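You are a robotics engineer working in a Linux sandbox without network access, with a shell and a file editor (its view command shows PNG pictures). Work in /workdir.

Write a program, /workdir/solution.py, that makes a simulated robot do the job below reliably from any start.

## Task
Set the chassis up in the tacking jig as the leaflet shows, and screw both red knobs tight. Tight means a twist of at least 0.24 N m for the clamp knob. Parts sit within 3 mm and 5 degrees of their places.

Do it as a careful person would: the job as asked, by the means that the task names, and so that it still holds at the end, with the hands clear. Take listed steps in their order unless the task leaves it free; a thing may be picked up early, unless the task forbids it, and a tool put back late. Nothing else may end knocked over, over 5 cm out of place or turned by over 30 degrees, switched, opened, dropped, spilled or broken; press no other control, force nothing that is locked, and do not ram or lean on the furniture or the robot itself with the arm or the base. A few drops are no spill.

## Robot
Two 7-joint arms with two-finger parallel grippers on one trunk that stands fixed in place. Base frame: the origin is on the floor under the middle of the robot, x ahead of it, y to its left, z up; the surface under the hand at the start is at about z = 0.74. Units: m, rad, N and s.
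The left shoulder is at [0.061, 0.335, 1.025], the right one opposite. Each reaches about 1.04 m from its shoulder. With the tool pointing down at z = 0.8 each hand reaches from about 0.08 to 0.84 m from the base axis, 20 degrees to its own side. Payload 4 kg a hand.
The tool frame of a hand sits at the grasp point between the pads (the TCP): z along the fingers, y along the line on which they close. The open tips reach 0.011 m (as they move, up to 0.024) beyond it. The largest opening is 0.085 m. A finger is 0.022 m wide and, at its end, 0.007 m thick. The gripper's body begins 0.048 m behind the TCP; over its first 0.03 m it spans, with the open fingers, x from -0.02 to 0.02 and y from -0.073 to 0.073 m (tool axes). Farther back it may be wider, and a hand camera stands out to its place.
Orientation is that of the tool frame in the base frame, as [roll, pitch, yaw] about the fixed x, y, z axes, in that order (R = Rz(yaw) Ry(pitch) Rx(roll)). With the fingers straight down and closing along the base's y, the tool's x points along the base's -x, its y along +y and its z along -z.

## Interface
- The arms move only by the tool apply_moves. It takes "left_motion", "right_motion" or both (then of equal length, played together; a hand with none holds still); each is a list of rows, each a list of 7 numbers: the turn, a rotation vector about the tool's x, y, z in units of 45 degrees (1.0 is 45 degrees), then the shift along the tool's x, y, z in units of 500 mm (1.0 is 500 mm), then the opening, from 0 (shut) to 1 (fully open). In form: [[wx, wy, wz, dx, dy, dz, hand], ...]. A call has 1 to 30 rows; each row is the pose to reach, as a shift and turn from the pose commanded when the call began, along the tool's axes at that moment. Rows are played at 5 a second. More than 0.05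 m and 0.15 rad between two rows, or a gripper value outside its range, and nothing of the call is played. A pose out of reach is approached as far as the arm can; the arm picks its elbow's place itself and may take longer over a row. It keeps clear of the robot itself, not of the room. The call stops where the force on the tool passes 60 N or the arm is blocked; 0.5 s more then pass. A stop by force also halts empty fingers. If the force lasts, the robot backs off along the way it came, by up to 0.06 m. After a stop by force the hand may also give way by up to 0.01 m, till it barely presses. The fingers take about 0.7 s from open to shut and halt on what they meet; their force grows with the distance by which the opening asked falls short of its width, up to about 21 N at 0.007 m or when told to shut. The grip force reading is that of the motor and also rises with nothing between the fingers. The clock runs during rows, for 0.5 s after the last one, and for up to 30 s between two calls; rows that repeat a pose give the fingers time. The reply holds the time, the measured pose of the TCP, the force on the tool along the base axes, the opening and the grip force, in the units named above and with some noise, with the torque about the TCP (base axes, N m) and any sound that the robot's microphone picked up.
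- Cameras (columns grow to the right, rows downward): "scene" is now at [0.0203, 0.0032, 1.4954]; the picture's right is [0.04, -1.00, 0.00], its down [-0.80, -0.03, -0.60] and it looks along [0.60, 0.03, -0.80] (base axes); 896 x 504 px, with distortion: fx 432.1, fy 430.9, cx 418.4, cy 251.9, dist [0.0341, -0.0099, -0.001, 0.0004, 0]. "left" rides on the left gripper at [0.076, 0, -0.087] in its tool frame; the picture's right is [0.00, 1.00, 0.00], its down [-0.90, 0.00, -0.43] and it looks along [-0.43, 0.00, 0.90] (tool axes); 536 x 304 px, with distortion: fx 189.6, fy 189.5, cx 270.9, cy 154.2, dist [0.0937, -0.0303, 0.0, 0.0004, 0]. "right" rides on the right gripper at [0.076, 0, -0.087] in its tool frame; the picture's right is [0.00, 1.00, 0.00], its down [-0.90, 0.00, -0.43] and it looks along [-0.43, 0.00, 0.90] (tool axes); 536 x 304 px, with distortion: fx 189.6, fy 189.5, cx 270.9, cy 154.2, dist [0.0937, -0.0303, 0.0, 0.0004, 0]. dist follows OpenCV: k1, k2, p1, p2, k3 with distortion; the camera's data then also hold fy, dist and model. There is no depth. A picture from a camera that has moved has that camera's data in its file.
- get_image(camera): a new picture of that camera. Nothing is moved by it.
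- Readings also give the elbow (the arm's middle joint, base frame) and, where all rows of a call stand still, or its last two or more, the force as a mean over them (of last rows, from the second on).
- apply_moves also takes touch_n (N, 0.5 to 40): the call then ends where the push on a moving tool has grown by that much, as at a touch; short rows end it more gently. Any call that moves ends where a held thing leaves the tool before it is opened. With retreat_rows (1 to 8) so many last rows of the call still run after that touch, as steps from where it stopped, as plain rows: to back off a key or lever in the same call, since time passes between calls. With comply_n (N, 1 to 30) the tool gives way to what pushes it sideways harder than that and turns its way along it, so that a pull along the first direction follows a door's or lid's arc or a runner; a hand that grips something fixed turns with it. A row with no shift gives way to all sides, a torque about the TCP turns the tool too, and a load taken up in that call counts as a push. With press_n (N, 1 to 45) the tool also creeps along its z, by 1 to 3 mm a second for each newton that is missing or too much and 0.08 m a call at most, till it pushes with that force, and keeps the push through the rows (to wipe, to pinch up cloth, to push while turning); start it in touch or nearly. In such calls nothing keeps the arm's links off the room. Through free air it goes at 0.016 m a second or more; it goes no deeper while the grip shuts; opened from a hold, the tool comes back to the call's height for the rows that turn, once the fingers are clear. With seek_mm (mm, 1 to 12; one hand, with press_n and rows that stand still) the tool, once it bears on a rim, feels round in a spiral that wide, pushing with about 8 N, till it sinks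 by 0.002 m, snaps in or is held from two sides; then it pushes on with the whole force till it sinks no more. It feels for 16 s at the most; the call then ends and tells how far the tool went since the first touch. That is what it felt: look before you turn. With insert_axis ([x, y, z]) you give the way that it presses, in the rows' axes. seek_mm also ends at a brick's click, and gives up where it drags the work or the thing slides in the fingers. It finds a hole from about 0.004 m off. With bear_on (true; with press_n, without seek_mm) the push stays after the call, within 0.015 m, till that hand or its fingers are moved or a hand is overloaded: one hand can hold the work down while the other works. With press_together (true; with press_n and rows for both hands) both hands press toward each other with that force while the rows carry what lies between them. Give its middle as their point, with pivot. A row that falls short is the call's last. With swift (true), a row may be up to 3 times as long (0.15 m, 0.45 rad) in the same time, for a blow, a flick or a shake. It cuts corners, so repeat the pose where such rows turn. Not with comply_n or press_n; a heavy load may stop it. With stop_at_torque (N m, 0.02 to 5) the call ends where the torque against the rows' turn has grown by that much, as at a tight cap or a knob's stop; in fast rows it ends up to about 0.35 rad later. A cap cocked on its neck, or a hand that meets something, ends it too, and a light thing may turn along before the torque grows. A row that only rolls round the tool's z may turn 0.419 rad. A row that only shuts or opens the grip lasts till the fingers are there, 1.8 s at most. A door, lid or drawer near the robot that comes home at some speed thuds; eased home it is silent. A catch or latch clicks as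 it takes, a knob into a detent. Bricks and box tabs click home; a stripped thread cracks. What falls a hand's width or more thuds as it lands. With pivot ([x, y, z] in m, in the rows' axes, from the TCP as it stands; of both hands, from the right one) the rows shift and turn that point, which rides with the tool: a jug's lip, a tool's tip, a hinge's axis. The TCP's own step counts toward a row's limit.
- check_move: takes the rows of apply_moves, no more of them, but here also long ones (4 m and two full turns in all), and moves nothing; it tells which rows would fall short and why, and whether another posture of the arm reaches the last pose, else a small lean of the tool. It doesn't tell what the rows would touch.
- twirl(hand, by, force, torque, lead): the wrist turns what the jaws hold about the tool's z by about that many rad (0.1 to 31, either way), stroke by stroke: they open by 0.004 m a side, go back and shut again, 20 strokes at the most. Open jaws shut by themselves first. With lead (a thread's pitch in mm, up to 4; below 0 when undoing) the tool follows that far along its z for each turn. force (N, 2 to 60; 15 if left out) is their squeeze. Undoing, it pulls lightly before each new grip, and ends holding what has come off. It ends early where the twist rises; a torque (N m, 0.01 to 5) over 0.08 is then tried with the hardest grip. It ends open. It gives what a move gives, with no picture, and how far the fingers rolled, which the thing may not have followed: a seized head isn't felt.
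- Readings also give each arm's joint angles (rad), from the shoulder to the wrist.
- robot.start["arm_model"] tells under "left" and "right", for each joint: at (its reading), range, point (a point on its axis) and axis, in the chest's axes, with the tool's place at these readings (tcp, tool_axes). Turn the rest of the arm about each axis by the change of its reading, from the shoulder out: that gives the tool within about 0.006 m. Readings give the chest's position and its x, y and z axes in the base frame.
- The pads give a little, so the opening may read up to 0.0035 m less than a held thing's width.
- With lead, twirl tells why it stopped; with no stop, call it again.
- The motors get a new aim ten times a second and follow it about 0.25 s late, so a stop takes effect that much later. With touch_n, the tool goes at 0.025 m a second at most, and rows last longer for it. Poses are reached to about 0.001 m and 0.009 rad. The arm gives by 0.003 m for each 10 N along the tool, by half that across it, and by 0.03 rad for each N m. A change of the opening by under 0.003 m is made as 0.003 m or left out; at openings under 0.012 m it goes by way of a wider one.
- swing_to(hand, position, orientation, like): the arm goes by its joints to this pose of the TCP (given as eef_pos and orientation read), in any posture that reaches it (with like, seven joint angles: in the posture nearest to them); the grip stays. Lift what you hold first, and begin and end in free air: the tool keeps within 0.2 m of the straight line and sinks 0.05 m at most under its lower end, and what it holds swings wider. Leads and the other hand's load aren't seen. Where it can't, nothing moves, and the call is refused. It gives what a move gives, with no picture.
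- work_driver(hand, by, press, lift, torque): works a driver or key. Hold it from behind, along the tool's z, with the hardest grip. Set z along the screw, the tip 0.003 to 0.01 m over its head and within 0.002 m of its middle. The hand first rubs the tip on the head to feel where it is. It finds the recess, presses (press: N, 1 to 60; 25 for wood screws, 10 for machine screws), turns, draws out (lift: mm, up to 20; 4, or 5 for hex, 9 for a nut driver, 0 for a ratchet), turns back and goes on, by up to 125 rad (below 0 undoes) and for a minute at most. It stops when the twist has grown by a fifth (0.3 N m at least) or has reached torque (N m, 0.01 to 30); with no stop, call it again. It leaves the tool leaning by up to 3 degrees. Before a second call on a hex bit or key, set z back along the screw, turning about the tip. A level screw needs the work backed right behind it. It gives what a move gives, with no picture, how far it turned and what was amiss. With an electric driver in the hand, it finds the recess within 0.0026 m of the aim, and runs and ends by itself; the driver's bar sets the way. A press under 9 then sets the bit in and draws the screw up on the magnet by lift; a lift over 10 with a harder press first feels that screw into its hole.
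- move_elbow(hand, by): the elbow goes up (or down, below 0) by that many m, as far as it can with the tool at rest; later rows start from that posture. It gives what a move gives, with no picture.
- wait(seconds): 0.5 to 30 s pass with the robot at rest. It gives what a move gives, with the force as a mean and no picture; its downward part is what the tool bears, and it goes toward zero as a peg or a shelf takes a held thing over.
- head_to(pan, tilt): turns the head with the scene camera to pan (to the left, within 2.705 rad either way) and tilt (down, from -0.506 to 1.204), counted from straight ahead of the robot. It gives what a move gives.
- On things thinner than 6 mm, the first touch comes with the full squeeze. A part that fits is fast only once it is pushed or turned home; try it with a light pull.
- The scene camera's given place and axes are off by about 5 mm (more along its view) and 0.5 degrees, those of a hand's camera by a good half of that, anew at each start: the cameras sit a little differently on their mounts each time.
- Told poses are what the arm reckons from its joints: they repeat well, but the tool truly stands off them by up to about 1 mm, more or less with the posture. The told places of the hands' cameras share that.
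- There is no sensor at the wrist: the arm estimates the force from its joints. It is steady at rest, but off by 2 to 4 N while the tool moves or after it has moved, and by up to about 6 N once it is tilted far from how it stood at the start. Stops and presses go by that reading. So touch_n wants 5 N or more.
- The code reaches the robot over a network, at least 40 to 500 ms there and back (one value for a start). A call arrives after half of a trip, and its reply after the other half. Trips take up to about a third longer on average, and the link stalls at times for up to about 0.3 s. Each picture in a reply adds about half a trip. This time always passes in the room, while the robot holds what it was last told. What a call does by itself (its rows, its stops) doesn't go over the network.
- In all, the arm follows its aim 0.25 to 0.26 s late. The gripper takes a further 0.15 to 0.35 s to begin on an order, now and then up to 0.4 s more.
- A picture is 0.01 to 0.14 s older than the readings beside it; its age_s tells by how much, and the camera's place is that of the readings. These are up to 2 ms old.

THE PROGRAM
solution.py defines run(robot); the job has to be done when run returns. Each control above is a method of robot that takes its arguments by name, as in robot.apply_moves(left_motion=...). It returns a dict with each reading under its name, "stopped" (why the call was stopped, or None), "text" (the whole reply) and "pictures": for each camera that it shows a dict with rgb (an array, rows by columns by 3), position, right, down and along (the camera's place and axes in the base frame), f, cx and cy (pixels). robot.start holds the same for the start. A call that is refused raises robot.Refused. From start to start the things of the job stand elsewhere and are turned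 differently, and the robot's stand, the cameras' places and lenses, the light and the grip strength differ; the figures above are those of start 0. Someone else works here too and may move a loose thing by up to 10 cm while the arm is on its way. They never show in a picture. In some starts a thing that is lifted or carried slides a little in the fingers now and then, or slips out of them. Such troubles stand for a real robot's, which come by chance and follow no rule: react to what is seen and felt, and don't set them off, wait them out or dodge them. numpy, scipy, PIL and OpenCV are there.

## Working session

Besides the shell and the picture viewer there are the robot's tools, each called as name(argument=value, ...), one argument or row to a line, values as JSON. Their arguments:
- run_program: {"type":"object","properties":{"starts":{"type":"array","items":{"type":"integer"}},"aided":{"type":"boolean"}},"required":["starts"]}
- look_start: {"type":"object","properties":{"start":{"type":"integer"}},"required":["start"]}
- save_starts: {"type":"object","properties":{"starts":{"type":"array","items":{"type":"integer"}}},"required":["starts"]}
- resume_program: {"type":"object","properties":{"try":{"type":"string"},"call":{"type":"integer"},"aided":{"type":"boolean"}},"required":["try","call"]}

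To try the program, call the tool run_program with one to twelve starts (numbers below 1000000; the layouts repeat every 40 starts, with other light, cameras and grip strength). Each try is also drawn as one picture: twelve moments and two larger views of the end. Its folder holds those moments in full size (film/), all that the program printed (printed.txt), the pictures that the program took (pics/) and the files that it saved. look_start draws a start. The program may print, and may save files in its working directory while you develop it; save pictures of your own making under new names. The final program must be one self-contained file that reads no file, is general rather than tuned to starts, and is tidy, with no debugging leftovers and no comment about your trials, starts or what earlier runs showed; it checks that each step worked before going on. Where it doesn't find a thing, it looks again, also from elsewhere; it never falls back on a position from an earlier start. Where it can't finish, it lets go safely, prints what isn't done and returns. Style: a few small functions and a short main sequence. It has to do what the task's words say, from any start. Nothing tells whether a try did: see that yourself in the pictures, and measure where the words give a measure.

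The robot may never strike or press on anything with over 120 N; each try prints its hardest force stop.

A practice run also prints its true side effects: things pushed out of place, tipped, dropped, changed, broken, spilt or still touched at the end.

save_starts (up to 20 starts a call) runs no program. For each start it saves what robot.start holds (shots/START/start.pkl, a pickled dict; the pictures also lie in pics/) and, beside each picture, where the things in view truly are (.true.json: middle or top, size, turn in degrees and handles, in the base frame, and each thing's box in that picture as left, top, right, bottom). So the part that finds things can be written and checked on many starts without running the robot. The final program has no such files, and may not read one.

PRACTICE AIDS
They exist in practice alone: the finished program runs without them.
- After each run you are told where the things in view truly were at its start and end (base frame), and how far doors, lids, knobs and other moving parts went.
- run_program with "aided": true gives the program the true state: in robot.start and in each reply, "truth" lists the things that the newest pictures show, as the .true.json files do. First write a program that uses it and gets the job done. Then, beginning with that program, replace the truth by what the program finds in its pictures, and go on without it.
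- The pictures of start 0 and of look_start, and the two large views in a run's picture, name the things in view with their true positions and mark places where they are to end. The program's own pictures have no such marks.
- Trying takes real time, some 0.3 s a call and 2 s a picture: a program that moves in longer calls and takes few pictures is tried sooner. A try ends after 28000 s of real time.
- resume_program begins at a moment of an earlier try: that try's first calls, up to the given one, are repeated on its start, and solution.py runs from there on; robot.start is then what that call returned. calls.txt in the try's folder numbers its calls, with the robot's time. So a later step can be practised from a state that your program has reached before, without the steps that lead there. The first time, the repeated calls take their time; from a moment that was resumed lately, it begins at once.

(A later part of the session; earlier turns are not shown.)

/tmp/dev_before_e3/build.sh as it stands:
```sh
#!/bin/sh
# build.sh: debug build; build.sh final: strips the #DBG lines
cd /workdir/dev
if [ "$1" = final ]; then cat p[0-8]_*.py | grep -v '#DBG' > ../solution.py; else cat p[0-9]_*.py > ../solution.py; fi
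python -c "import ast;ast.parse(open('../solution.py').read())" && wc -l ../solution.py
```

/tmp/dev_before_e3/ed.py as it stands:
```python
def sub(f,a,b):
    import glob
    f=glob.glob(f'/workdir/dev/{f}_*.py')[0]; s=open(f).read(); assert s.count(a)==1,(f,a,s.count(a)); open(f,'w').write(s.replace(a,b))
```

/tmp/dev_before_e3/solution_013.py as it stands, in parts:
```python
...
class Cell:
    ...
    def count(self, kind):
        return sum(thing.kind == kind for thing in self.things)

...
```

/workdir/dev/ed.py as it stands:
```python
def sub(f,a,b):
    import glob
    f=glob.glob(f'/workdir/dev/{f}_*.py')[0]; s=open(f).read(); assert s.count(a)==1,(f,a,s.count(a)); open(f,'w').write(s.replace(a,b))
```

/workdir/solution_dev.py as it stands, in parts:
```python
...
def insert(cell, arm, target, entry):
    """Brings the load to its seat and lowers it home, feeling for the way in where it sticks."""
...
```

```bash
cd /workdir/dev; sed -n 200,590p p8_work.py; cat p9_debug.py
```

```text
    home = -4 * MM if kind == 'knob' else 2.5 * MM if kind == 'bar' else 4.5 * MM
    for attempt in range(4 if kind in PLATES else 2):
        if kind in PLATES and (attempt or arm.load.askew):
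            inspect_plate(cell, arm)
        aim = line_up(cell, arm, target, entry)
        short = lay_bar(arm, aim) if kind == 'bar' else lower(arm, aim, entry + 0.003)
        for _ in range(2):
            if short > min(home, 2.5 * MM):
                short = feel_in(arm, aim)
        if short < home:
            return
        rise(arm, entry + 0.01 - short, 0.005)
    raise Trouble(f'the {kind} did not go into its seat')


def set_down(cell, arm, target):
    travel(cell, arm, arm.drawn_in(shifted(target, Z * 0.025) @ inverse(arm.hold)))
    lower(arm, target, 0.012)


def come_to_rest(kind, T):
    """Where a part ends that is let go at T, just over the table."""
    tilt = min(np.array(RESTS[kind]) * DEG, key=lambda rest: abs(rest - tilt_of(T)))
    return resting(kind, turn(yaw_of(T) * Z) @ turn(tilt * X), Thing(kind, T).middle[:2])


def screw_tight(arm, seat):
    """Turns the knob in the fingers down its stud until the twist has risen to the torque."""
    home = shifted(arm.T, Z * (seat - arm.T @ arm.hold)[2, 3])
    arm.load, arm.opening = None, 0.044
    for _ in range(14):
        stopped = arm.call('twirl', hand=arm.side, by=6, lead=PITCH, torque=TORQUE)
        log('twirl', (arm.T - home)[:3, 3] * 1000, arm.joints[6], arm.gap, stopped, said(arm))  #DBG
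        arm.play(arm.between(arm.aim, home) + [home])  # the hand drifts from stroke to stroke
        if stopped and 'torque asked' in stopped:
            return
    raise Trouble('the knob does not get tight')


def press_on(cell, point, headings, draw=0 * Z):
    """Presses shut fingers on the top of what stands at the point, and may draw it along; gives how much too high it is."""
    heights = height_map(cell.things)
    crowded, rest = widened(heights, 0.005), gripper(0)[1].cloud
    tip = np.stack(np.meshgrid(np.arange(-10, 11) * MM, np.arange(-6, 7) * MM, tip_length(0)), -1).reshape(-1, 3)
    for arm in sorted(cell.arms, key=lambda arm: arm.parked):
        outward = np.cross(unit((point - arm.shoulder) * (1, 1, 0)), Z)
        leans = [lean * DEG * turn(way * DEG * Z) @ outward for lean in range(0, 50 if draw.any() else 40, 5)
                 for way in (range(0, 360, 45) if draw.any() else [0])]
        options = [pose(point, tool_axes(heading, lean)) @ pose(-tip_length(0) * Z) for lean in leans for heading in headings]
        options = np.array([shifted(T, Z * (height_at(heights, apply(T, tip)) - apply(T, tip)[:, 2]).max()) for T in options])
        free = above(crowded, options, rest, 0.008) & above(crowded, pose(draw) @ options, rest, 0.008)
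        costs = np.where(free, strain(arm, options, 30 * DEG, 0.02) + 500 * options[:, 2, 3] * draw.any(), np.inf)
        if costs.min() < np.inf:
            T, arm.opening = options[costs.argmin()], 0
            travel(cell, arm, shifted(T, Z * 0.02))
            arm.move(shifted(T, -Z * 0.008), 0.003, touch_n=10)
            excess = arm.T[2, 3] - T[2, 3]
            if draw.any():
                arm.move(shifted(arm.aim, draw), 0.003, press_n=8)
            rise(arm, T[2, 3] + 0.02 - arm.aim[2, 3])
            return excess
    raise Trouble('a part is out of reach')


def press_home(cell, part):
    """Presses both ends of a bar or plate home and feels whether they are; if not, it counts as loose again."""
    arm_length = 0.035 if part.kind in ('wall', 'divider') else 0.046
    ends = apply(part.T, [(s * arm_length, 0, SHAPES[part.kind].height) for s in (1, -1)])
    for _ in range(2):
        excess = np.array([press_on(cell, end, yaw_of(part.T) + np.array([90, -90]) * DEG) for end in ends])
        log('PRESS', part.kind, excess * 1000, true(part))  #DBG
        if abs(excess).max() < (2 if part.kind == 'bar' else 2.7) * MM:
            return
    part.placed, part.askew = False, True
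    part.T = shifted(turned(part.T, np.arctan2(excess[1] - excess[0], 2 * arm_length) * part.T[:3, 1], ends.mean(0)), Z * excess.mean())
    log('UNSEATED', part.kind)  #DBG
    if excess.min() < -3 * MM:
        raise Trouble(f'the {part.kind} is not in its seat', part)


def check_seat(cell, arm, part):
    """Looks whether a part that has been let go is in its seat; if not, it counts as loose again."""
    kind, seat = part.kind, part.T
    others = [thing for thing in cell.besides(part) if thing.placed or thing.kind == 'jig']
    arm.opening = max(arm.opening, 0.04)
    for axes in (arm.aim[:3, :3], turn(50 * DEG * arm.sign * Z) @ facing_axes(arm, part.middle)):
        views = close_views(cell, arm, part.middle, axes, 0.09)
        firm, share = fit_pose(kind, seat, views, (0.7, 0.7, 0.5, 0.5, 0.5, 0.5), (3, 2, 2), others)
        free, better = fit_pose(kind, seat, views, (3, 3, 3, 4, 4, 4), (6, 4, 3, 2, 2), others)
        log('SEAT', kind, round(share, 2), delta(kind, firm, seat), '|', round(better, 2), delta(kind, free, seat), true(part))  #DBG
        views and keep(views[-1], kind, free, 'seat')  #DBG
        if share > max(0.64, better - 0.2) and np.linalg.norm((firm - seat)[:3, 3]) < 3 * MM:
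            return
    part.T, part.placed, part.askew = free, False, True
    log('UNSEATED', kind)  #DBG
    if better < 0.75:
        raise Trouble(f'the {kind} is not in its seat', part)


@contextlib.contextmanager
def carrying(cell, plan):
    """Lifts the load and lets go of it afterwards; after a trouble it first puts it down on the table."""
    arm, taken = plan.arm, plan.start
    try:
        rise(arm, 0.02, 0.005)
        yield arm.load
    except Trouble:
        if arm.load:
            stand_aside(cell, arm, taken)
        raise
    finally:
        let_go(arm, plan.opening)


def pass_in_front(cell, arm, target):
    """Takes the load round the chassis instead of over it, if the target is on its other side."""
    here, there = (apply(inverse(cell.jig), T[:3, 3]) for T in (arm.aim, target))
    if here[0] * np.sign(there[0]) < 0.08:
        travel(cell, arm, shifted(target, apply(cell.jig, (there[0], -0.12, 0.09)) - target[:3, 3]) @ inverse(arm.hold))


def deliver(cell, plan, target, entry):
    """Takes the load to a target on the table or, with an entry height, to its seat in the jig."""
    arm, aim = plan.arm, plan.place @ inverse(plan.pick) @ plan.start
    with carrying(cell, plan) as part:
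        if not entry:
            set_down(cell, arm, aim)
            part.T, part.askew = come_to_rest(part.kind, target), part.kind in PLATES
            return
        if part.kind in ('channel', 'post', 'strap', 'washer', 'knob'):
            pass_in_front(cell, arm, aim)
        insert(cell, arm, aim, entry - release_height(part.kind, entry))
        if part.kind == 'knob':
            screw_tight(arm, target)
        part.T, part.placed, part.askew = target, True, False
    press_home(cell, part) if part.kind in ('bar',) + PLATES else check_seat(cell, arm, part)


def pick_up(cell, part, plan, target=None, entry=None, other_hand=None):
    """Takes the part as a close look shows it; gives the plan for that, or None if it lies less handily than thought."""
    look_again(cell, part, plan)
    planned, plan = plan.cost, plan_transfer([plan.arm], part, cell.besides(part), target, entry, other_hand)
    if cost_of(plan) < planned + 1.5:
        log('PLAN', part.kind, plan.arm.side, round(plan.cost, 2), 'lean', np.arcsin([plan.pick[2, 0], (plan.pick if target is None else plan.place)[2, 0]]) / DEG, 'head', round(yaw_of(plan.pick) / DEG), (inverse(plan.start) @ plan.pick @ pose(Z * tip_length(plan.width)))[:3, 3] * 1000, 'swing', round(np.linalg.norm(turn_of(plan.start[:3, :3].T @ part.T[:3, :3])) / DEG), 'from', part.middle, 'to', target is not None and target[:3, 3], 'seat' if entry else 'stop', plan.arm.reply['time'])  #DBG
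        take(cell, part, plan)
        return plan


def transfer(cell, part, plan, target, entry=None):
    plan = pick_up(cell, part, plan, target, entry)
    if plan:
        deliver(cell, plan, target, entry)


def hand_over(cell, plate, plan, goal, entry):
    """Pinches a plate that lies flat by its edges, and passes it to the other hand, which takes it to the goal."""
    giver, plan = plan.arm, pick_up(cell, plate, plan, meeting_pose(plan.arm))
    if not plan:
        return
    with carrying(cell, plan), showing(cell, giver, plan.place) as taker:
        check_hold(giver, giver.look())
        plate.T, plate.askew = giver.T @ giver.hold, True
        in_the_way = apply(giver.T, np.vstack([shape.cloud for shape in gripper(round(plan.opening / MM))]))
        onward = plan_transfer([taker], plate, cell.besides(plate), goal, entry, in_the_way)
        onward = onward and pick_up(cell, plate, onward, goal, entry, in_the_way)
        if not onward:
            raise Trouble(f'the {plate.kind} could not be handed over')
    deliver(cell, onward, goal, entry)


def pull_rack(cell):
    """Draws the rack a little closer, by one of its middle plates, if the spine plate stands far beyond reach."""
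    if cell.rack_pulled or not cell.every('rack') or not cell.loose('spine'):
        return
    rack, spine = cell.every('rack')[0], cell.loose('spine')[0]
    arm, T = nearer_arm(cell, spine.middle), pose(spine.middle + 0.03 * Z, tool_axes(0))
    beyond = (arm.drawn_in(T) - T)[:3, 3]
    by = unit(beyond) * min(np.linalg.norm(beyond) - 0.005, 0.038)
    handle = min(cell.loose(*PLATES), key=lambda plate: np.linalg.norm(plate.middle - rack.middle))
    plan = np.linalg.norm(beyond) > 0.02 and plan_transfer([arm], handle, cell.besides(handle))
    plan = plan and pick_up(cell, handle, plan)
    if plan:
        cell.rack_pulled, before = True, arm.T
        arm.move(shifted(arm.aim, by), 0.004, touch_n=20)
        log('pull', by * 1000, (arm.T - before)[:3, 3] * 1000, arm.force)  #DBG
        for thing in [rack] + cell.loose(*PLATES):
            thing.T = shifted(thing.T, (arm.T - before)[:3, 3] * (1, 1, 0))
        let_go(arm, plan.opening)


# ---------------------------------------------------------------- choosing the next move

def free_spots(cell, part):
    """Bare places on the table that both arms reach, the handiest first."""
    bare = height_at(height_map(cell.things), BENCH) < TABLE + MM
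    room = cv2.distanceTransform(bare.astype(np.uint8), cv2.DIST_L2, 5) * CELL - SHAPES[part.kind].radius
    cost = np.linalg.norm(BENCH - (0.46, 0), axis=2) + 4 * np.maximum(0.055 - room, 0) + (BENCH[..., 0] < cell.jig[0, 3] - 0.29) + (room < 0.015)
    for _ in range(6):
        spot = BENCH[np.unravel_index(cost.argmin(), cost.shape)]
        cost[np.linalg.norm(BENCH - spot, axis=2) < 0.08] = np.inf
        yield spot


def stopover_tilts(part):
    """The tilts at which a part may be put down on its way, each with the height from which it is then let fall flat."""
    if part.kind in PLATES:
        return [(90 * DEG, 0.002)] if part.on_side else [((145 if part.on_head else 35) * DEG, 0.002)]
    if part.on_side:
        return [(44 * DEG, 0.002)]
    overturned = part.T[2, 2] < 0.5 and (part.kind not in ('boss', 'washer') or part.lying)
    return [(0, 0), (90 * DEG, 0)] if part.kind in ROUND and overturned else [(0, 0)]


def onward_cost(cell, part, others, goal, entry):
    """What it takes to bring a part from a stopover to the goal, by way of another one if it does not stand upright."""
    if part.kind in PLATES:
        return 0
    if tilt_of(part.T) > 45 * DEG:
        return 2 + cost_of(plan_transfer(cell.arms, part, others, resting(part.kind, np.eye(3), part.middle[:2])))
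    return cost_of(plan_transfer(cell.arms, part, others, goal, entry))


def total_cost(stopover):
    return stopover[0] + stopover[1].cost


def find_stopover(cell, part, goal=None, entry=None):
    """A plan that brings the part to a free place from which it can go on to the goal: (cost from there, plan, place)."""
    kind, others, options = part.kind, cell.besides(part), []
    taking = plan_transfer(cell.arms, part, others)
    for tilt, drop in stopover_tilts(part) if taking else ():
        for spot in free_spots(cell, part):
            for yaw in headings(kind, tilt, 45):
                stop = resting(kind, turn(yaw * Z) @ turn(tilt * X), spot, TABLE + drop)
                first = plan_transfer(cell.arms, part, others, stop)
                onward = first and onward_cost(cell, Thing(kind, come_to_rest(kind, stop)), others, goal, entry)
                if first and onward < cost_of(None):
                    options.append((onward, first, stop))
            if any(first.cost < taking.cost + 3.6 for _, first, _ in options):
                return min(options, key=total_cost)
    return min(options, key=total_cost, default=None)


def draw_free(cell, part):
    """Draws a part that the fingers can't get round a little way toward open ground, and finds it there."""
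    ground, cloud = height_map(cell.besides(part)), part.cloud
    room = cv2.distanceTransform((ground < cloud[:, 2].min() + 3 * MM).astype(np.uint8), cv2.DIST_L2, 5).clip(max=40)

    def merit(way):
        climb = max((height_at(ground, cloud + way * share) - cloud[:, 2]).max() for share in (0.3, 0.6, 1))
        return height_at(room, cloud + way).mean() - 10 * max(climb / MM - 2, 0) - 100 * way[0]

    way = max((length * turn(yaw * DEG * Z)[0] for yaw in range(0, 360, 15) for length in (0.02, 0.04)), key=merit)
    log('DRAW', part.kind, part.middle * 1000, way * 1000, merit(way))  #DBG
    cell.misses.append(Thing(part.kind, part.T))
    press_on(cell, part.middle, np.arange(0, 360, 30) * DEG, way)
    part.T = shifted(part.T, way)
    raise Trouble(f'the {part.kind} had too little room around it', part)


def put_aside(cell, parts):
    """Moves the first of these parts that a hand can get at to a free place; failing that, it draws the last one free."""
    for part in parts:
        stopover = find_stopover(cell, part)
        if stopover:
            return transfer(cell, part, *stopover[1:])
    draw_free(cell, parts[-1])


def riders(cell, base):
    """The loose parts that lie on this thing."""
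    covered = widened(height_map([base]), 0.005)
    return [part for part in cell.loose() if height_at(covered, part.middle) > TABLE + MM and
            part.cloud[:, 2].min() > base.cloud[:, 2].min()]


def crowding(cell, part):
    """The loose parts that leave the hand too little room to take this one, the nearest first."""
    others = cell.besides(part)
    close = [other for other in near(cell.loose(*MOVABLE), part.middle, 0.12) if other is not part]
    close.sort(key=lambda other: np.linalg.norm(other.middle - part.middle))
    limit = cost_of(plan_transfer(cell.arms, part, others)) - 2
    for groups in ([[other] for other in close], [close]):
        for group in groups:
            if limit > 0 and cost_of(plan_transfer(cell.arms, part, [thing for thing in others if thing not in group])) < limit:
                return group
    return []


def hemmed_in(cell):
    """The loose parts that will be hard to get at once the parts before them are in the jig."""
    fixed, built = [thing for thing in cell.things if thing not in cell.loose()], []
    for kind, goal, _ in open_seats(cell):
        for part in near(cell.loose(kind), cell.jig[:3, 3], 0.22) if kind in MOVABLE else ():
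            if cost_of(plan_transfer(cell.arms, part, fixed + built)) > cost_of(plan_transfer(cell.arms, part, fixed)) + 1.5:
                yield part
        built.append(Thing(kind, goal))


def next_part(cell, kind, goal):
    """The part to take next: one that lies askew, else the plate with the fewest neighbours, else the nearest."""
    def rank(part):
        neighbours = sum(np.linalg.norm(plate.middle - part.middle) < 0.05 for plate in cell.loose(*PLATES))
        return not part.askew, neighbours * (kind in PLATES), np.linalg.norm(part.middle - goal[:3, 3])

    if not cell.loose(kind):
        raise Trouble(f'no {kind} was found')
    return min(cell.loose(kind), key=rank)


def advance(cell, kind, goal, entry):
    """Does the next thing that brings a part of this kind to the goal."""
    part = next_part(cell, kind, goal)
    in_the_way = [other for other in riders(cell, cell.things[0]) + riders(cell, part) if other is not part]
    if in_the_way:
        return put_aside(cell, in_the_way)
    if times_missed(part, cell.misses) == 2 and (part.askew or kind in MATERIAL):
        return draw_free(cell, part)
    if kind in PLATES and part.on_side:
        plan = min((plan_transfer([arm], part, cell.besides(part), meeting_pose(arm)) for arm in cell.arms), key=cost_of)
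        return hand_over(cell, part, plan, goal, entry) if cost_of(plan) < 7 else put_aside(cell, [part])
    plan = plan_transfer(cell.arms, part, cell.besides(part), goal, entry)
    unhandy = cost_of(plan) + 5 * part.askew if kind not in PLATES else 0 if plan or not part.askew else 99
    stopover = unhandy > 2 and find_stopover(cell, part, goal, entry)
    if stopover and stopover[0] < unhandy - 1:
        plan, goal, entry = *stopover[1:], None
    in_the_way = crowding(cell, part) if cost_of(plan) > 3 else []
    if in_the_way or not plan:
        return put_aside(cell, in_the_way + [part])
    transfer(cell, part, plan, goal, entry)


def open_seats(cell):
    """The seats that are still empty, in the leaflet's order."""
    jig = np.eye(4) if cell.jig is None else cell.jig
    return [(kind, jig @ seat, entry) for kind, places, entry in STEPS for seat in places
            if not any(thing.placed and np.allclose(thing.T, jig @ seat) for thing in cell.every(kind))]


def assemble(cell):
    for _ in range(6):
        part = next(hemmed_in(cell), None)
        if part is None:
            break
        put_aside(cell, riders(cell, part) + [part] + crowding(cell, part))
    for kind, goal, entry in open_seats(cell):
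        if kind == 'wall':
            pull_rack(cell)
        left = len(open_seats(cell))
        for _ in range(8):
            advance(cell, kind, goal, entry)
            if len(open_seats(cell)) < left:
                break
        else:
            raise Trouble(f'the {kind} did not get to its seat')


def work(cell):
    """Assembles the parts; after a trouble it looks over the bench again, for as long as that gets it further."""
    to_do, lost = [], None
    while not to_do or (to_do[-1] and to_do.count(to_do[-1]) < 12):
        try:
            if cell.jig is None:
                find_jig(cell)
            if not (lost and find_again(cell, lost)) or to_do.count(to_do[-1]) % 3 == 0:
                survey(cell)
            assemble(cell)
        except Trouble as trouble:
            print(f'Looking again: {trouble}')
            lost = trouble.part
            log('TROUBLE', trouble, cell.arms[0].reply['time'], cell.arms[1].reply['time'])  #DBG
        except Exception:  #DBG
            log('CRASH', traceback.format_exc()); print('CRASH'); break  #DBG
        to_do.append(len(open_seats(cell)))


def run(robot):
    cell = Cell(robot)
    start_log(cell)  #DBG
    for arm in cell.arms:
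        with contextlib.suppress(Trouble):
            arm.swing_home()
    work(cell)
    for arm in cell.arms:
        with contextlib.suppress(Trouble):
            park(cell, arm)
    left = [kind for kind, _, _ in open_seats(cell)]
    print(f'Not in place: {", ".join(left)}' if left else 'The chassis is set up and both knobs are tight.')
    end_log(cell)  #DBG


import pickle, time, os, traceback, resource  #DBG
np.set_printoptions(precision=2, suppress=True, linewidth=200)  #DBG
KEPT, LOOKS, STATE = [], [], {'truth': None, 'calls': 0}  #DBG
def log(*a):  #DBG
    with open('log.txt', 'a') as f: print(f'[{len(LOOKS)}]', *[round(float(x), 4) if isinstance(x, (float, np.floating)) else x for x in a], file=f)  #DBG
def dump(x):  #DBG
    with open('stream.pkl', 'ab') as f: pickle.dump(x, f)  #DBG
def keep(view, kind, T, tag): dump((getattr(view, 'index', -1), kind, T.copy(), tag))  #DBG
def delta(kind, T, T0, axes=np.eye(3)): return f'{(Thing(kind, T).middle - Thing(kind, T0).middle) @ axes * 1000}{(turn_of(T[:3, :3] @ T0[:3, :3].T) @ axes / DEG).round(1)}'  #DBG
def said(arm): return ' / '.join(l for l in arm.reply['text'].split('\n') if l and not l.startswith(('left_', 'right_', 'time', 'chest', 'head')))[:400]  #DBG
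def true(part):  #DBG
    c = [t for t in STATE['truth'] or [] if part.kind in t['name'] and (part.kind != 'pin' or 'locating' in t['name'])]  #DBG
    if not c: return ''  #DBG
    t = min(c, key=lambda t: np.linalg.norm(t['centre'] - part.middle))  #DBG
    return f"TRUE {((t['centre'] - part.middle) * 1000).round(1)} t{t.get('tilt')}"  #DBG
def start_log(cell):  #DBG
    STATE['t0'] = time.time(); plain = Arm.look; shot = cell.robot.get_image  #DBG
    def get_image(**k):  #DBG
        r = shot(**k); t = r.get('truth'); STATE['truth'] = t['things'] if isinstance(t, dict) else t; return r  #DBG
    cell.robot.get_image = get_image  #DBG
    def look(arm):  #DBG
        v = plain(arm); v.index = len(LOOKS)  #DBG
        LOOKS.append(0); dump(dict(rgb=v.rgb.astype(np.uint8), told=v.told, focal=v.focal, centre=v.centre, dist=v.dist, mount=arm.mount, tool=v.tool, gap=v.gap, side=arm.side, hold=arm.hold, load=arm.load and arm.load.kind, truth=STATE['truth'], things=[(t.kind, t.T, t.placed) for t in cell.things], reply={k: x for k, x in arm.reply.items() if k.startswith(arm.side) or k == 'time'}))  #DBG
        return v  #DBG
    Arm.look = look  #DBG
def end_log(cell):  #DBG
    log('END', round(time.time() - STATE['t0']), 'cpu', round(time.process_time()), 'MB', resource.getrusage(0).ru_maxrss // 1024)  #DBG
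    print('placed', sum(t.placed for t in cell.things), 'jig', cell.jig is not None and cell.jig[:2, 3] * 1000)  #DBG
```

```bash
cd /workdir/dev; cat > /tmp/e.py <<'E'
import sys; sys.path.insert(0,'/workdir/dev')
from ed import sub
sub('p8', "to_do.count(to_do[-1]) < 12)", "to_do.count(to_do[-1]) < 16)")
E
python /tmp/e.py; ./build.sh; cat ev.sh lg.sh; free -m; df -h /workdir | tail -1
```

```text
2022 ../solution.py
#!/bin/sh
# ev.sh run [from] [to]: the recovery events
grep -E 'DROP|ASKEW|TROUBLE|DRAW|PLAN|again|UNSEATED|INSPECT|END|CRASH' /workdir/runs/$1/log.txt | awk -F'[][]' -v a=${2:-0} -v b=${3:-99999} '$2>=a && $2<=b' | sed -e 's/  */ /g' -e 's/\[ /[/g' -e 's/ \]/]/g' -e 's/-0\. /0 /g' -e 's/-0\.\]/0]/g' -e 's/\b0\. /0 /g' -e 's/\b0\.\]/0]/g' -e 's/ trace / tr /' -e 's/slipped out of the fingers.*/slipped/' | cut -c1-${W:-170}
#!/bin/sh
# lg.sh run pattern [before] [after]
grep -v -e ' jig ' -e ' large ' -e ' plate ' /workdir/runs/$1/log.txt | sed -e 's/  */ /g' -e 's/\[ /[/g' -e 's/-0\. /0 /g' -e 's/-0\.\]/0]/g' -e 's/\b0\. /0 /g' -e 's/\b0\.\]/0]/g' -e 's/stopped in row . (.* hand): it sank and bears.*/SANK/' | grep -E -B${3:-0} -A${4:-0} "$2" | cut -c1-${W:-260}
               total        used        free      shared  buff/cache   available
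Mem:            3984         388        3491          13         352        3596
Swap:              0           0           0
/dev/vda        252G   12G   70G  15% /
```

run_program(
  starts=[107,108,109,110,111,112,113,114,115,116],
)

```text
start 107: the program ran to its end; ended at 2306 s after 805 calls; force stops 0; side effects: none; picture: runs/035_start107/film.png
truly, at the start (base frame, m): chassis channel middle [0.409, 0.203, 0.76], turned -142.0 degrees; spine plate middle [0.774, 0.368, 0.767], turned -97.0 degrees; vented end wall middle [0.698, 0.435, 0.767], turned -7.0 degrees; arched divider middle [0.689, 0.36, 0.767], turned -7.0 degrees; arched divider middle [0.684, 0.322, 0.767], turned -7.0 degrees; vented end wall middle [0.694, 0.398, 0.767], turned -7.0 degrees; copper backing bar middle [0.768, -0.008, 0.746], turned -166.0 degrees; locating pin middle [0.591, -0.216, 0.762], turned 58.0 degrees; weld boss middle [0.474, 0.019, 0.748], turned 43.0 degrees; heel post middle [0.538, -0.342, 0.775], turned 69.0 degrees; clamp strap middle [0.47, -0.297, 0.745], turned -61.0 degrees; thick washer middle [0.672, -0.286, 0.768], turned -95.0 degrees; copper backing bar middle [0.729, 0.126, 0.746], turned -2.0 degrees; locating pin middle [0.849, -0.37, 0.762], turned -38.0 degrees; weld boss middle [0.573, -0.437, 0.748], turned 119.0 degrees; heel post middle [0.465, -0.428, 0.775], turned 103.0 degrees
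truly, at the end (base frame, m): chassis channel middle [0.62, 0.051, 0.788], turned -91.0 degrees; spine plate middle [0.619, 0.05, 0.789], turned 90.0 degrees; vented end wall middle [0.62, 0.123, 0.789], turned -1.0 degrees; arched divider middle [0.619, 0.026, 0.789], turned 180.0 degrees; arched divider middle [0.62, 0.074, 0.789], turned 0.0 degrees; vented end wall middle [0.619, -0.022, 0.789], turned -1.0 degrees; copper backing bar middle [0.62, -0.023, 0.762], turned -90.0 degrees; locating pin middle [0.596, 0.098, 0.77], turned 144.0 degrees; weld boss middle [0.596, 0.099, 0.778], turned 88.0 degrees; heel post middle [0.62, 0.184, 0.783], turned -171.0 degrees; clamp strap middle [0.62, -0.055, 0.813], turned -90.0 degrees; copper backing bar middle [0.62, 0.122, 0.762], turned 90.0 degrees; locating pin middle [0.644, 0.002, 0.77], turned 79.0 degrees; weld boss middle [0.643, 0.002, 0.778], turned 149.0 degrees; heel post middle [0.62, -0.084, 0.783], turned -152.0 degrees; clamp strap middle [0.621, 0.155, 0.813], turned 90.0 degrees
Looking again: the bar slipped out of the fingers
Looking again: the divider slipped out of the fingers
Looking again: the divider had too little room around it
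Looking again: the left arm did not get through: stopped in row 7 (left hand): the held thing left the tool; the commanded pose is now the measured one
Looking again: the divider is no longer where it was
The chassis is set up and both knobs are tight.
placed 20 jig [619.63  48.98]

start 108: the program ran to its end; ended at 1924 s after 747 calls; force stops 0; side effects: none; picture: runs/035_start108/film.png
truly, at the start (base frame, m): chassis channel middle [0.444, 0.153, 0.76], turned -153.0 degrees; spine plate middle [0.826, 0.306, 0.767], turned -89.0 degrees; vented end wall middle [0.741, 0.361, 0.767], turned 1.0 degrees; arched divider middle [0.743, 0.285, 0.767], turned 1.0 degrees; arched divider middle [0.743, 0.247, 0.767], turned 1.0 degrees; vented end wall middle [0.742, 0.323, 0.767], turned 1.0 degrees; copper backing bar middle [0.506, -0.05, 0.746], turned -176.0 degrees; locating pin middle [0.56, -0.358, 0.762], turned -64.0 degrees; weld boss middle [0.595, -0.232, 0.748], turned 145.0 degrees; heel post middle [0.552, -0.425, 0.775], turned -58.0 degrees; clamp strap middle [0.606, -0.341, 0.745], turned -89.0 degrees; thick washer middle [0.749, -0.326, 0.768], turned -90.0 degrees; copper backing bar middle [0.809, -0.018, 0.746], turned -148.0 degrees; locating pin middle [0.663, -0.283, 0.762], turned -127.0 degrees; weld boss middle [0.741, -0.456, 0.748], turned -94.0 degrees; heel post middle [0.856, -0.32, 0.775], turned -86.0 degrees
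truly, at the end (base frame, m): chassis channel middle [0.669, 0.0, 0.788], turned -90.0 degrees; spine plate middle [0.669, 0.0, 0.789], turned -90.0 degrees; vented end wall middle [0.67, 0.072, 0.789], turned 0.0 degrees; arched divider middle [0.669, -0.024, 0.789], turned 0.0 degrees; arched divider middle [0.67, 0.024, 0.789], turned 0.0 degrees; vented end wall middle [0.669, -0.072, 0.789], turned 0.0 degrees; copper backing bar middle [0.67, 0.072, 0.762], turned -90.0 degrees; locating pin middle [0.694, -0.048, 0.77], turned -6.0 degrees; weld boss middle [0.646, 0.048, 0.778], turned 145.0 degrees; heel post middle [0.67, -0.134, 0.783], turned 48.0 degrees; clamp strap middle [0.67, -0.105, 0.813], turned -89.0 degrees; copper backing bar middle [0.67, -0.072, 0.762], turned -90.0 degrees; locating pin middle [0.646, 0.048, 0.77], turned -21.0 degrees; weld boss middle [0.694, -0.048, 0.778], turned -65.0 degrees; heel post middle [0.67, 0.134, 0.783], turned 3.0 degrees; clamp strap middle [0.67, 0.104, 0.813], turned 90.0 degrees
Looking again: the knob is no longer where it was
The chassis is set up and both knobs are tight.
placed 20 jig [670.37   0.75]

start 109: the program ran to its end; ended at 1593 s after 584 calls; force stops 0; side effects: none; picture: runs/035_start109/film.png
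truly, at the start (base frame, m): chassis channel middle [0.487, 0.401, 0.76], turned -51.0 degrees; spine plate middle [0.762, 0.382, 0.767], turned -96.0 degrees; vented end wall middle [0.684, 0.448, 0.767], turned -6.0 degrees; arched divider middle [0.676, 0.372, 0.767], turned -6.0 degrees; arched divider middle [0.672, 0.334, 0.767], turned -6.0 degrees; vented end wall middle [0.68, 0.41, 0.767], turned -6.0 degrees; copper backing bar middle [0.484, -0.267, 0.746], turned -105.0 degrees; locating pin middle [0.772, 0.099, 0.762], turned 162.0 degrees; weld boss middle [0.559, -0.151, 0.748], turned 131.0 degrees; heel post middle [0.531, -0.043, 0.775], turned -23.0 degrees; clamp strap middle [0.414, -0.09, 0.745], turned -98.0 degrees; thick washer middle [0.682, -0.266, 0.768], turned -104.0 degrees; copper backing bar middle [0.462, -0.094, 0.746], turned -174.0 degrees; locating pin middle [0.472, -0.218, 0.762], turned -150.0 degrees; weld boss middle [0.556, 0.047, 0.768], turned 77.0 degrees; heel post middle [0.605, -0.209, 0.775], turned -123.0 degrees
truly, at the end (base frame, m): chassis channel middle [0.621, 0.1, 0.788], turned -90.0 degrees; spine plate middle [0.621, 0.099, 0.789], turned 90.0 degrees; vented end wall middle [0.621, 0.172, 0.789], turned 0.0 degrees; arched divider middle [0.621, 0.075, 0.789], turned 0.0 degrees; arched divider middle [0.621, 0.123, 0.789], turned 0.0 degrees; vented end wall middle [0.62, 0.028, 0.789], turned 0.0 degrees; copper backing bar middle [0.62, 0.028, 0.762], turned -90.0 degrees; locating pin middle [0.596, 0.148, 0.77], turned -95.0 degrees; weld boss middle [0.644, 0.052, 0.778], turned -172.0 degrees; heel post middle [0.62, 0.234, 0.783], turned -68.0 degrees; clamp strap middle [0.621,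 0.205, 0.813], turned 90.0 degrees; thick washer middle [0.62, 0.204, 0.82], turned -60.0 degrees; copper backing bar middle [0.62, 0.172, 0.762], turned -90.0 degrees; locating pin middle [0.644, 0.052, 0.77], turned -179.0 degrees; weld boss middle [0.597, 0.148, 0.778], turned 121.0 degrees; heel post middle [0.62, -0.034, 0.783], turned -48.0 degrees
The chassis is set up and both knobs are tight.
placed 20 jig [620.91  98.82]

start 110: the program ran to its end; ended at 1506 s after 563 calls; force stops 0; side effects: none; picture: runs/035_start110/film.png
truly, at the start (base frame, m): chassis channel middle [0.419, 0.404, 0.76], turned -7.0 degrees; spine plate middle [0.759, 0.36, 0.767], turned -100.0 degrees; vented end wall middle [0.686, 0.43, 0.767], turned -10.0 degrees; arched divider middle [0.673, 0.355, 0.767], turned -10.0 degrees; arched divider middle [0.667, 0.318, 0.767], turned -10.0 degrees; vented end wall middle [0.68, 0.393, 0.767], turned -10.0 degrees; copper backing bar middle [0.44, -0.033, 0.746], turned 124.0 degrees; locating pin middle [0.718, -0.44, 0.762], turned -119.0 degrees; weld boss middle [0.422, -0.088, 0.748], turned -130.0 degrees; heel post middle [0.552, -0.437, 0.775], turned -43.0 degrees; clamp strap middle [0.43, -0.321, 0.745], turned 119.0 degrees; thick washer middle [0.703, -0.269, 0.768], turned -90.0 degrees; copper backing bar middle [0.861, -0.393, 0.746], turned 68.0 degrees; locating pin middle [0.713, -0.021, 0.762], turned -40.0 degrees; weld boss middle [0.769, -0.425, 0.748], turned -26.0 degrees; heel post middle [0.53, -0.129, 0.775], turned -108.0 degrees
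truly, at the end (base frame, m): chassis channel middle [0.621, 0.05, 0.788], turned -90.0 degrees; spine plate middle [0.621, 0.049, 0.789], turned 90.0 degrees; vented end wall middle [0.621, 0.121, 0.789], turned 0.0 degrees; arched divider middle [0.621, 0.025, 0.789], turned 0.0 degrees; arched divider middle [0.621, 0.073, 0.789], turned 0.0 degrees; vented end wall middle [0.621, -0.023, 0.789], turned 0.0 degrees; copper backing bar middle [0.62, 0.122, 0.762], turned 90.0 degrees; locating pin middle [0.644, 0.002, 0.77], turned -12.0 degrees; weld boss middle [0.596, 0.098, 0.778], turned -68.0 degrees; heel post middle [0.62, -0.084, 0.783], turned 62.0 degrees; clamp strap middle [0.62, -0.055, 0.813], turned -90.0 degrees; copper backing bar middle [0.62, -0.022, 0.762], turned 90.0 degrees; locating pin middle [0.596, 0.098, 0.77], turned 52.0 degrees; weld boss middle [0.644, 0.002, 0.778], turned 4.0 degrees; heel post middle [0.62, 0.184, 0.783], turned -153.0 degrees; clamp strap middle [0.621, 0.155, 0.813], turned 90.0 degrees
The chassis is set up and both knobs are tight.
placed 20 jig [620.61  49.44]

start 111: the program ran to its end; ended at 1611 s after 561 calls; force stops 0; side effects: none; picture: runs/035_start111/film.png
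truly, at the start (base frame, m): chassis channel middle [0.448, 0.19, 0.76], turned -89.0 degrees; spine plate middle [0.671, 0.376, 0.767], turned -118.0 degrees; vented end wall middle [0.623, 0.466, 0.767], turned -28.0 degrees; arched divider middle [0.588, 0.398, 0.767], turned -28.0 degrees; arched divider middle [0.57, 0.365, 0.767], turned -28.0 degrees; vented end wall middle [0.606, 0.432, 0.767], turned -28.0 degrees; copper backing bar middle [0.543, -0.124, 0.746], turned -147.0 degrees; locating pin middle [0.863, -0.32, 0.762], turned 176.0 degrees; weld boss middle [0.708, 0.173, 0.748], turned -16.0 degrees; heel post middle [0.733, -0.035, 0.775], turned -64.0 degrees; clamp strap middle [0.529, -0.262, 0.745], turned -9.0 degrees; thick washer middle [0.699, -0.226, 0.768], turned -90.0 degrees; copper backing bar middle [0.514, 0.035, 0.746], turned -179.0 degrees; locating pin middle [0.769, 0.001, 0.762], turned 177.0 degrees; weld boss middle [0.639, -0.167, 0.748], turned -82.0 degrees; heel post middle [0.746, -0.361, 0.775], turned -19.0 degrees
truly, at the end (base frame, m): chassis channel middle [0.62, 0.1, 0.788], turned -90.0 degrees; spine plate middle [0.62, 0.099, 0.789], turned 90.0 degrees; vented end wall middle [0.62, 0.172, 0.789], turned 0.0 degrees; arched divider middle [0.62, 0.076, 0.789], turned 0.0 degrees; arched divider middle [0.62, 0.124, 0.789], turned 0.0 degrees; vented end wall middle [0.62, 0.028, 0.789], turned 0.0 degrees; copper backing bar middle [0.62, 0.028, 0.762], turned -90.0 degrees; locating pin middle [0.644, 0.052, 0.77], turned -95.0 degrees; weld boss middle [0.596, 0.148, 0.778], turned -1.0 degrees; heel post middle [0.62, 0.234, 0.783], turned -94.0 degrees; clamp strap middle [0.621, 0.204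, 0.813], turned 91.0 degrees; copper backing bar middle [0.62, 0.172, 0.762], turned -90.0 degrees; locating pin middle [0.596, 0.148, 0.77], turned -123.0 degrees; weld boss middle [0.644, 0.052, 0.778], turned -82.0 degrees; heel post middle [0.62, -0.034, 0.783], turned 76.0 degrees; clamp strap middle [0.62, -0.005, 0.813], turned -90.0 degrees
The chassis is set up and both knobs are tight.
placed 20 jig [619.24 100.02]

start 112: the program ran to its end; ended at 1727 s after 629 calls; force stops 0; side effects: none; picture: runs/035_start112/film.png
truly, at the start (base frame, m): chassis channel middle [0.449, 0.373, 0.76], turned -112.0 degrees; spine plate middle [0.762, 0.484, 0.767], turned -88.0 degrees; vented end wall middle [0.676, 0.539, 0.767], turned 2.0 degrees; arched divider middle [0.678, 0.463, 0.767], turned 2.0 degrees; arched divider middle [0.68, 0.425, 0.767], turned 2.0 degrees; vented end wall middle [0.677, 0.501, 0.767], turned 2.0 degrees; copper backing bar middle [0.498, -0.227, 0.746], turned -72.0 degrees; locating pin middle [0.462, -0.298, 0.762], turned -14.0 degrees; weld boss middle [0.707, 0.231, 0.748], turned 122.0 degrees; heel post middle [0.618, -0.205, 0.775], turned -154.0 degrees; clamp strap middle [0.454, 0.2, 0.745], turned -105.0 degrees; thick washer middle [0.689, -0.184, 0.768], turned -86.0 degrees; copper backing bar middle [0.342, 0.081, 0.746], turned -115.0 degrees; locating pin middle [0.342, -0.05, 0.762], turned -173.0 degrees; weld boss middle [0.529, -0.176, 0.748], turned 94.0 degrees; heel post middle [0.739, 0.008, 0.775], turned -118.0 degrees
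truly, at the end (base frame, m): chassis channel middle [0.62, 0.149, 0.788], turned 90.0 degrees; spine plate middle [0.62, 0.149, 0.789], turned 90.0 degrees; vented end wall middle [0.62, 0.221, 0.789], turned 0.0 degrees; arched divider middle [0.62, 0.125, 0.789], turned 0.0 degrees; arched divider middle [0.62, 0.173, 0.789], turned 0.0 degrees; vented end wall middle [0.62, 0.077, 0.789], turned 0.0 degrees; copper backing bar middle [0.62, 0.078, 0.762], turned -90.0 degrees; locating pin middle [0.644, 0.102, 0.77], turned 79.0 degrees; weld boss middle [0.596, 0.198, 0.778], turned 163.0 degrees; heel post middle [0.62, 0.016, 0.783], turned -79.0 degrees; clamp strap middle [0.62, 0.254, 0.813], turned 90.0 degrees; thick washer middle [0.62, 0.253, 0.82], turned -68.0 degrees; copper backing bar middle [0.62, 0.222, 0.762], turned -90.0 degrees; locating pin middle [0.596, 0.198, 0.77], turned 160.0 degrees; weld boss middle [0.644, 0.102, 0.778], turned 152.0 degrees; heel post middle [0.62, 0.284, 0.783], turned -148.0 degrees
Looking again: the bar slipped out of the fingers
Looking again: the strap slipped out of the fingers
The chassis is set up and both knobs are tight.
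placed 20 jig [620.06 149.23]

start 113: the program ran to its end; ended at 1560 s after 592 calls; force stops 0; side effects: none; picture: runs/035_start113/film.png
truly, at the start (base frame, m): chassis channel middle [0.554, 0.334, 0.76], turned -88.0 degrees; spine plate middle [0.821, 0.318, 0.767], turned -96.0 degrees; vented end wall middle [0.744, 0.384, 0.767], turned -6.0 degrees; arched divider middle [0.735, 0.308, 0.767], turned -6.0 degrees; arched divider middle [0.731, 0.27, 0.767], turned -6.0 degrees; vented end wall middle [0.74, 0.346, 0.767], turned -6.0 degrees; copper backing bar middle [0.755, -0.081, 0.746], turned 163.0 degrees; locating pin middle [0.755, 0.041, 0.762], turned 1.0 degrees; weld boss middle [0.488, -0.15, 0.748], turned -51.0 degrees; heel post middle [0.822, -0.334, 0.775], turned -3.0 degrees; clamp strap middle [0.786, -0.492, 0.745], turned 64.0 degrees; thick washer middle [0.703, -0.306, 0.768], turned -82.0 degrees; copper backing bar middle [0.481, -0.216, 0.746], turned 70.0 degrees; locating pin middle [0.487, -0.47, 0.762], turned 23.0 degrees; weld boss middle [0.594, 0.003, 0.768], turned -156.0 degrees; heel post middle [0.563, -0.256, 0.775], turned 80.0 degrees
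truly, at the end (base frame, m): chassis channel middle [0.619, 0.0, 0.788], turned -90.0 degrees; spine plate middle [0.619, 0.0, 0.789], turned 90.0 degrees; vented end wall middle [0.62, 0.073, 0.789], turned 0.0 degrees; arched divider middle [0.62, -0.024, 0.789], turned 0.0 degrees; arched divider middle [0.62, 0.024, 0.789], turned 0.0 degrees; vented end wall middle [0.62, -0.072, 0.789], turned 0.0 degrees; copper backing bar middle [0.62, 0.072, 0.762], turned 90.0 degrees; locating pin middle [0.596, 0.048, 0.77], turned -55.0 degrees; weld boss middle [0.644, -0.048, 0.778], turned -61.0 degrees; heel post middle [0.62, -0.134, 0.783], turned 51.0 degrees; clamp strap middle [0.62, -0.105, 0.813], turned -90.0 degrees; copper backing bar middle [0.62, -0.072, 0.762], turned 90.0 degrees; locating pin middle [0.644, -0.048, 0.77], turned 127.0 degrees; weld boss middle [0.596, 0.048, 0.778], turned 155.0 degrees; heel post middle [0.62, 0.134, 0.783], turned 154.0 degrees; clamp strap middle [0.62, 0.104, 0.813], turned 90.0 degrees
The chassis is set up and both knobs are tight.
placed 20 jig [620.45   0.06]

start 114: the program ran to its end; ended at 1735 s after 562 calls; force stops 0; side effects: none; picture: runs/035_start114/film.png
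truly, at the start (base frame, m): chassis channel middle [0.408, 0.39, 0.76], turned -31.0 degrees; spine plate middle [0.76, 0.392, 0.767], turned -92.0 degrees; vented end wall middle [0.678, 0.453, 0.767], turned -2.0 degrees; arched divider middle [0.675, 0.377, 0.767], turned -2.0 degrees; arched divider middle [0.673, 0.339, 0.767], turned -2.0 degrees; vented end wall middle [0.677, 0.415, 0.767], turned -2.0 degrees; copper backing bar middle [0.354, 0.107, 0.746], turned 106.0 degrees; locating pin middle [0.808, -0.293, 0.762], turned -123.0 degrees; weld boss middle [0.839, -0.188, 0.748], turned 96.0 degrees; heel post middle [0.772, 0.071, 0.775], turned -142.0 degrees; clamp strap middle [0.4, 0.0, 0.745], turned -140.0 degrees; thick washer middle [0.649, -0.275, 0.768], turned -88.0 degrees; copper backing bar middle [0.532, -0.193, 0.746], turned -175.0 degrees; locating pin middle [0.485, -0.032, 0.762], turned -104.0 degrees; weld boss middle [0.797, -0.19, 0.748], turned 25.0 degrees; heel post middle [0.889, -0.295, 0.775], turned -151.0 degrees
truly, at the end (base frame, m): chassis channel middle [0.621, 0.1, 0.788], turned -90.0 degrees; spine plate middle [0.621, 0.101, 0.789], turned 90.0 degrees; vented end wall middle [0.621, 0.172, 0.789], turned 0.0 degrees; arched divider middle [0.621, 0.076, 0.789], turned 0.0 degrees; arched divider middle [0.621, 0.124, 0.789], turned 0.0 degrees; vented end wall middle [0.621, 0.028, 0.789], turned 0.0 degrees; copper backing bar middle [0.62, 0.172, 0.762], turned 90.0 degrees; locating pin middle [0.644, 0.052, 0.77], turned -34.0 degrees; weld boss middle [0.644, 0.052, 0.778], turned -39.0 degrees; heel post middle [0.62, 0.234, 0.783], turned 172.0 degrees; clamp strap middle [0.62, 0.204,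 0.813], turned 90.0 degrees; thick washer middle [0.62, 0.204, 0.82], turned -42.0 degrees; copper backing bar middle [0.62, 0.028, 0.762], turned -90.0 degrees; locating pin middle [0.596, 0.148, 0.77], turned -146.0 degrees; weld boss middle [0.596, 0.148, 0.778], turned 25.0 degrees; heel post middle [0.62, -0.034, 0.783], turned -91.0 degrees
The chassis is set up and both knobs are tight.
placed 20 jig [620.17  99.83]

start 115: the program ran to its end; ended at 1738 s after 625 calls; force stops 0; side effects: none; picture: runs/035_start115/film.png
truly, at the start (base frame, m): chassis channel middle [0.476, 0.334, 0.76], turned 72.0 degrees; spine plate middle [0.784, 0.421, 0.767], turned -95.0 degrees; vented end wall middle [0.705, 0.485, 0.767], turned -5.0 degrees; arched divider middle [0.699, 0.409, 0.767], turned -5.0 degrees; arched divider middle [0.696, 0.371, 0.767], turned -5.0 degrees; vented end wall middle [0.702, 0.447, 0.767], turned -5.0 degrees; copper backing bar middle [0.365, -0.029, 0.746], turned 50.0 degrees; locating pin middle [0.454, -0.226, 0.762], turned -62.0 degrees; weld boss middle [0.648, 0.058, 0.768], turned 144.0 degrees; heel post middle [0.829, -0.291, 0.775], turned 164.0 degrees; clamp strap middle [0.543, -0.386, 0.745], turned -21.0 degrees; thick washer middle [0.699, -0.226, 0.768], turned -90.0 degrees; copper backing bar middle [0.407, 0.084, 0.746], turned -38.0 degrees; locating pin middle [0.746, 0.023, 0.762], turned -64.0 degrees; weld boss middle [0.591, 0.069, 0.768], turned -34.0 degrees; heel post middle [0.561, -0.129, 0.775], turned -176.0 degrees
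truly, at the end (base frame, m): chassis channel middle [0.619, 0.1, 0.788], turned -90.0 degrees; spine plate middle [0.62, 0.101, 0.789], turned 90.0 degrees; vented end wall middle [0.62, 0.173, 0.789], turned 0.0 degrees; arched divider middle [0.62, 0.077, 0.789], turned 0.0 degrees; arched divider middle [0.62, 0.125, 0.789], turned 0.0 degrees; vented end wall middle [0.62, 0.028, 0.789], turned 0.0 degrees; copper backing bar middle [0.62, 0.028, 0.762], turned 90.0 degrees; locating pin middle [0.644, 0.052, 0.77], turned -81.0 degrees; weld boss middle [0.644, 0.052, 0.778], turned 153.0 degrees; heel post middle [0.62, -0.034, 0.783], turned -135.0 degrees; clamp strap middle [0.621, -0.005, 0.813], turned -90.0 degrees; copper backing bar middle [0.62, 0.172, 0.762], turned -90.0 degrees; locating pin middle [0.596, 0.148, 0.77], turned -124.0 degrees; weld boss middle [0.596, 0.148, 0.778], turned -2.0 degrees; heel post middle [0.62, 0.234, 0.783], turned 141.0 degrees; clamp strap middle [0.62, 0.204, 0.813], turned 90.0 degrees
Looking again: the boss is no longer where it was
The chassis is set up and both knobs are tight.
placed 20 jig [620.25 100.65]

start 116: the program ran to its end; ended at 2038 s after 682 calls; force stops 0; side effects: none; picture: runs/035_start116/film.png
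truly, at the start (base frame, m): chassis channel middle [0.424, 0.319, 0.76], turned -20.0 degrees; spine plate middle [0.732, 0.412, 0.767], turned -95.0 degrees; vented end wall middle [0.654, 0.477, 0.767], turned -5.0 degrees; arched divider middle [0.647, 0.401, 0.767], turned -5.0 degrees; arched divider middle [0.644, 0.363, 0.767], turned -5.0 degrees; vented end wall middle [0.65, 0.439, 0.767], turned -5.0 degrees; copper backing bar middle [0.524, -0.24, 0.746], turned -145.0 degrees; locating pin middle [0.783, 0.089, 0.762], turned -131.0 degrees; weld boss middle [0.644, -0.338, 0.748], turned 106.0 degrees; heel post middle [0.934, -0.14, 0.775], turned -105.0 degrees; clamp strap middle [0.533, -0.336, 0.745], turned 159.0 degrees; thick washer middle [0.684, -0.181, 0.768], turned -84.0 degrees; copper backing bar middle [0.756, 0.156, 0.746], turned 61.0 degrees; locating pin middle [0.81, -0.136, 0.762], turned 48.0 degrees; weld boss middle [0.588, -0.284, 0.748], turned -146.0 degrees; heel post middle [0.875, -0.159, 0.775], turned -104.0 degrees
truly, at the end (base frame, m): chassis channel middle [0.62, 0.149, 0.788], turned -90.0 degrees; spine plate middle [0.62, 0.15, 0.789], turned 90.0 degrees; vented end wall middle [0.62, 0.221, 0.789], turned 0.0 degrees; arched divider middle [0.62, 0.126, 0.789], turned 0.0 degrees; arched divider middle [0.62, 0.174, 0.789], turned 0.0 degrees; vented end wall middle [0.62, 0.077, 0.789], turned 0.0 degrees; copper backing bar middle [0.62, 0.078, 0.762], turned -90.0 degrees; locating pin middle [0.596, 0.198, 0.77], turned -25.0 degrees; weld boss middle [0.644, 0.102, 0.778], turned 120.0 degrees; heel post middle [0.62, 0.016, 0.783], turned -106.0 degrees; clamp strap middle [0.62, 0.046,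 0.813], turned -90.0 degrees; thick washer middle [0.62, 0.253, 0.82], turned -66.0 degrees; copper backing bar middle [0.62, 0.222, 0.762], turned 90.0 degrees; locating pin middle [0.644, 0.102, 0.77], turned 127.0 degrees; weld boss middle [0.596, 0.198, 0.778], turned -132.0 degrees; heel post middle [0.62, 0.284, 0.783], turned -82.0 degrees
Looking again: the bar slipped out of the fingers
Looking again: the washer slipped out of the fingers
Looking again: the washer slipped out of the fingers
The chassis is set up and both knobs are tight.
placed 20 jig [620.05 149.25]
```

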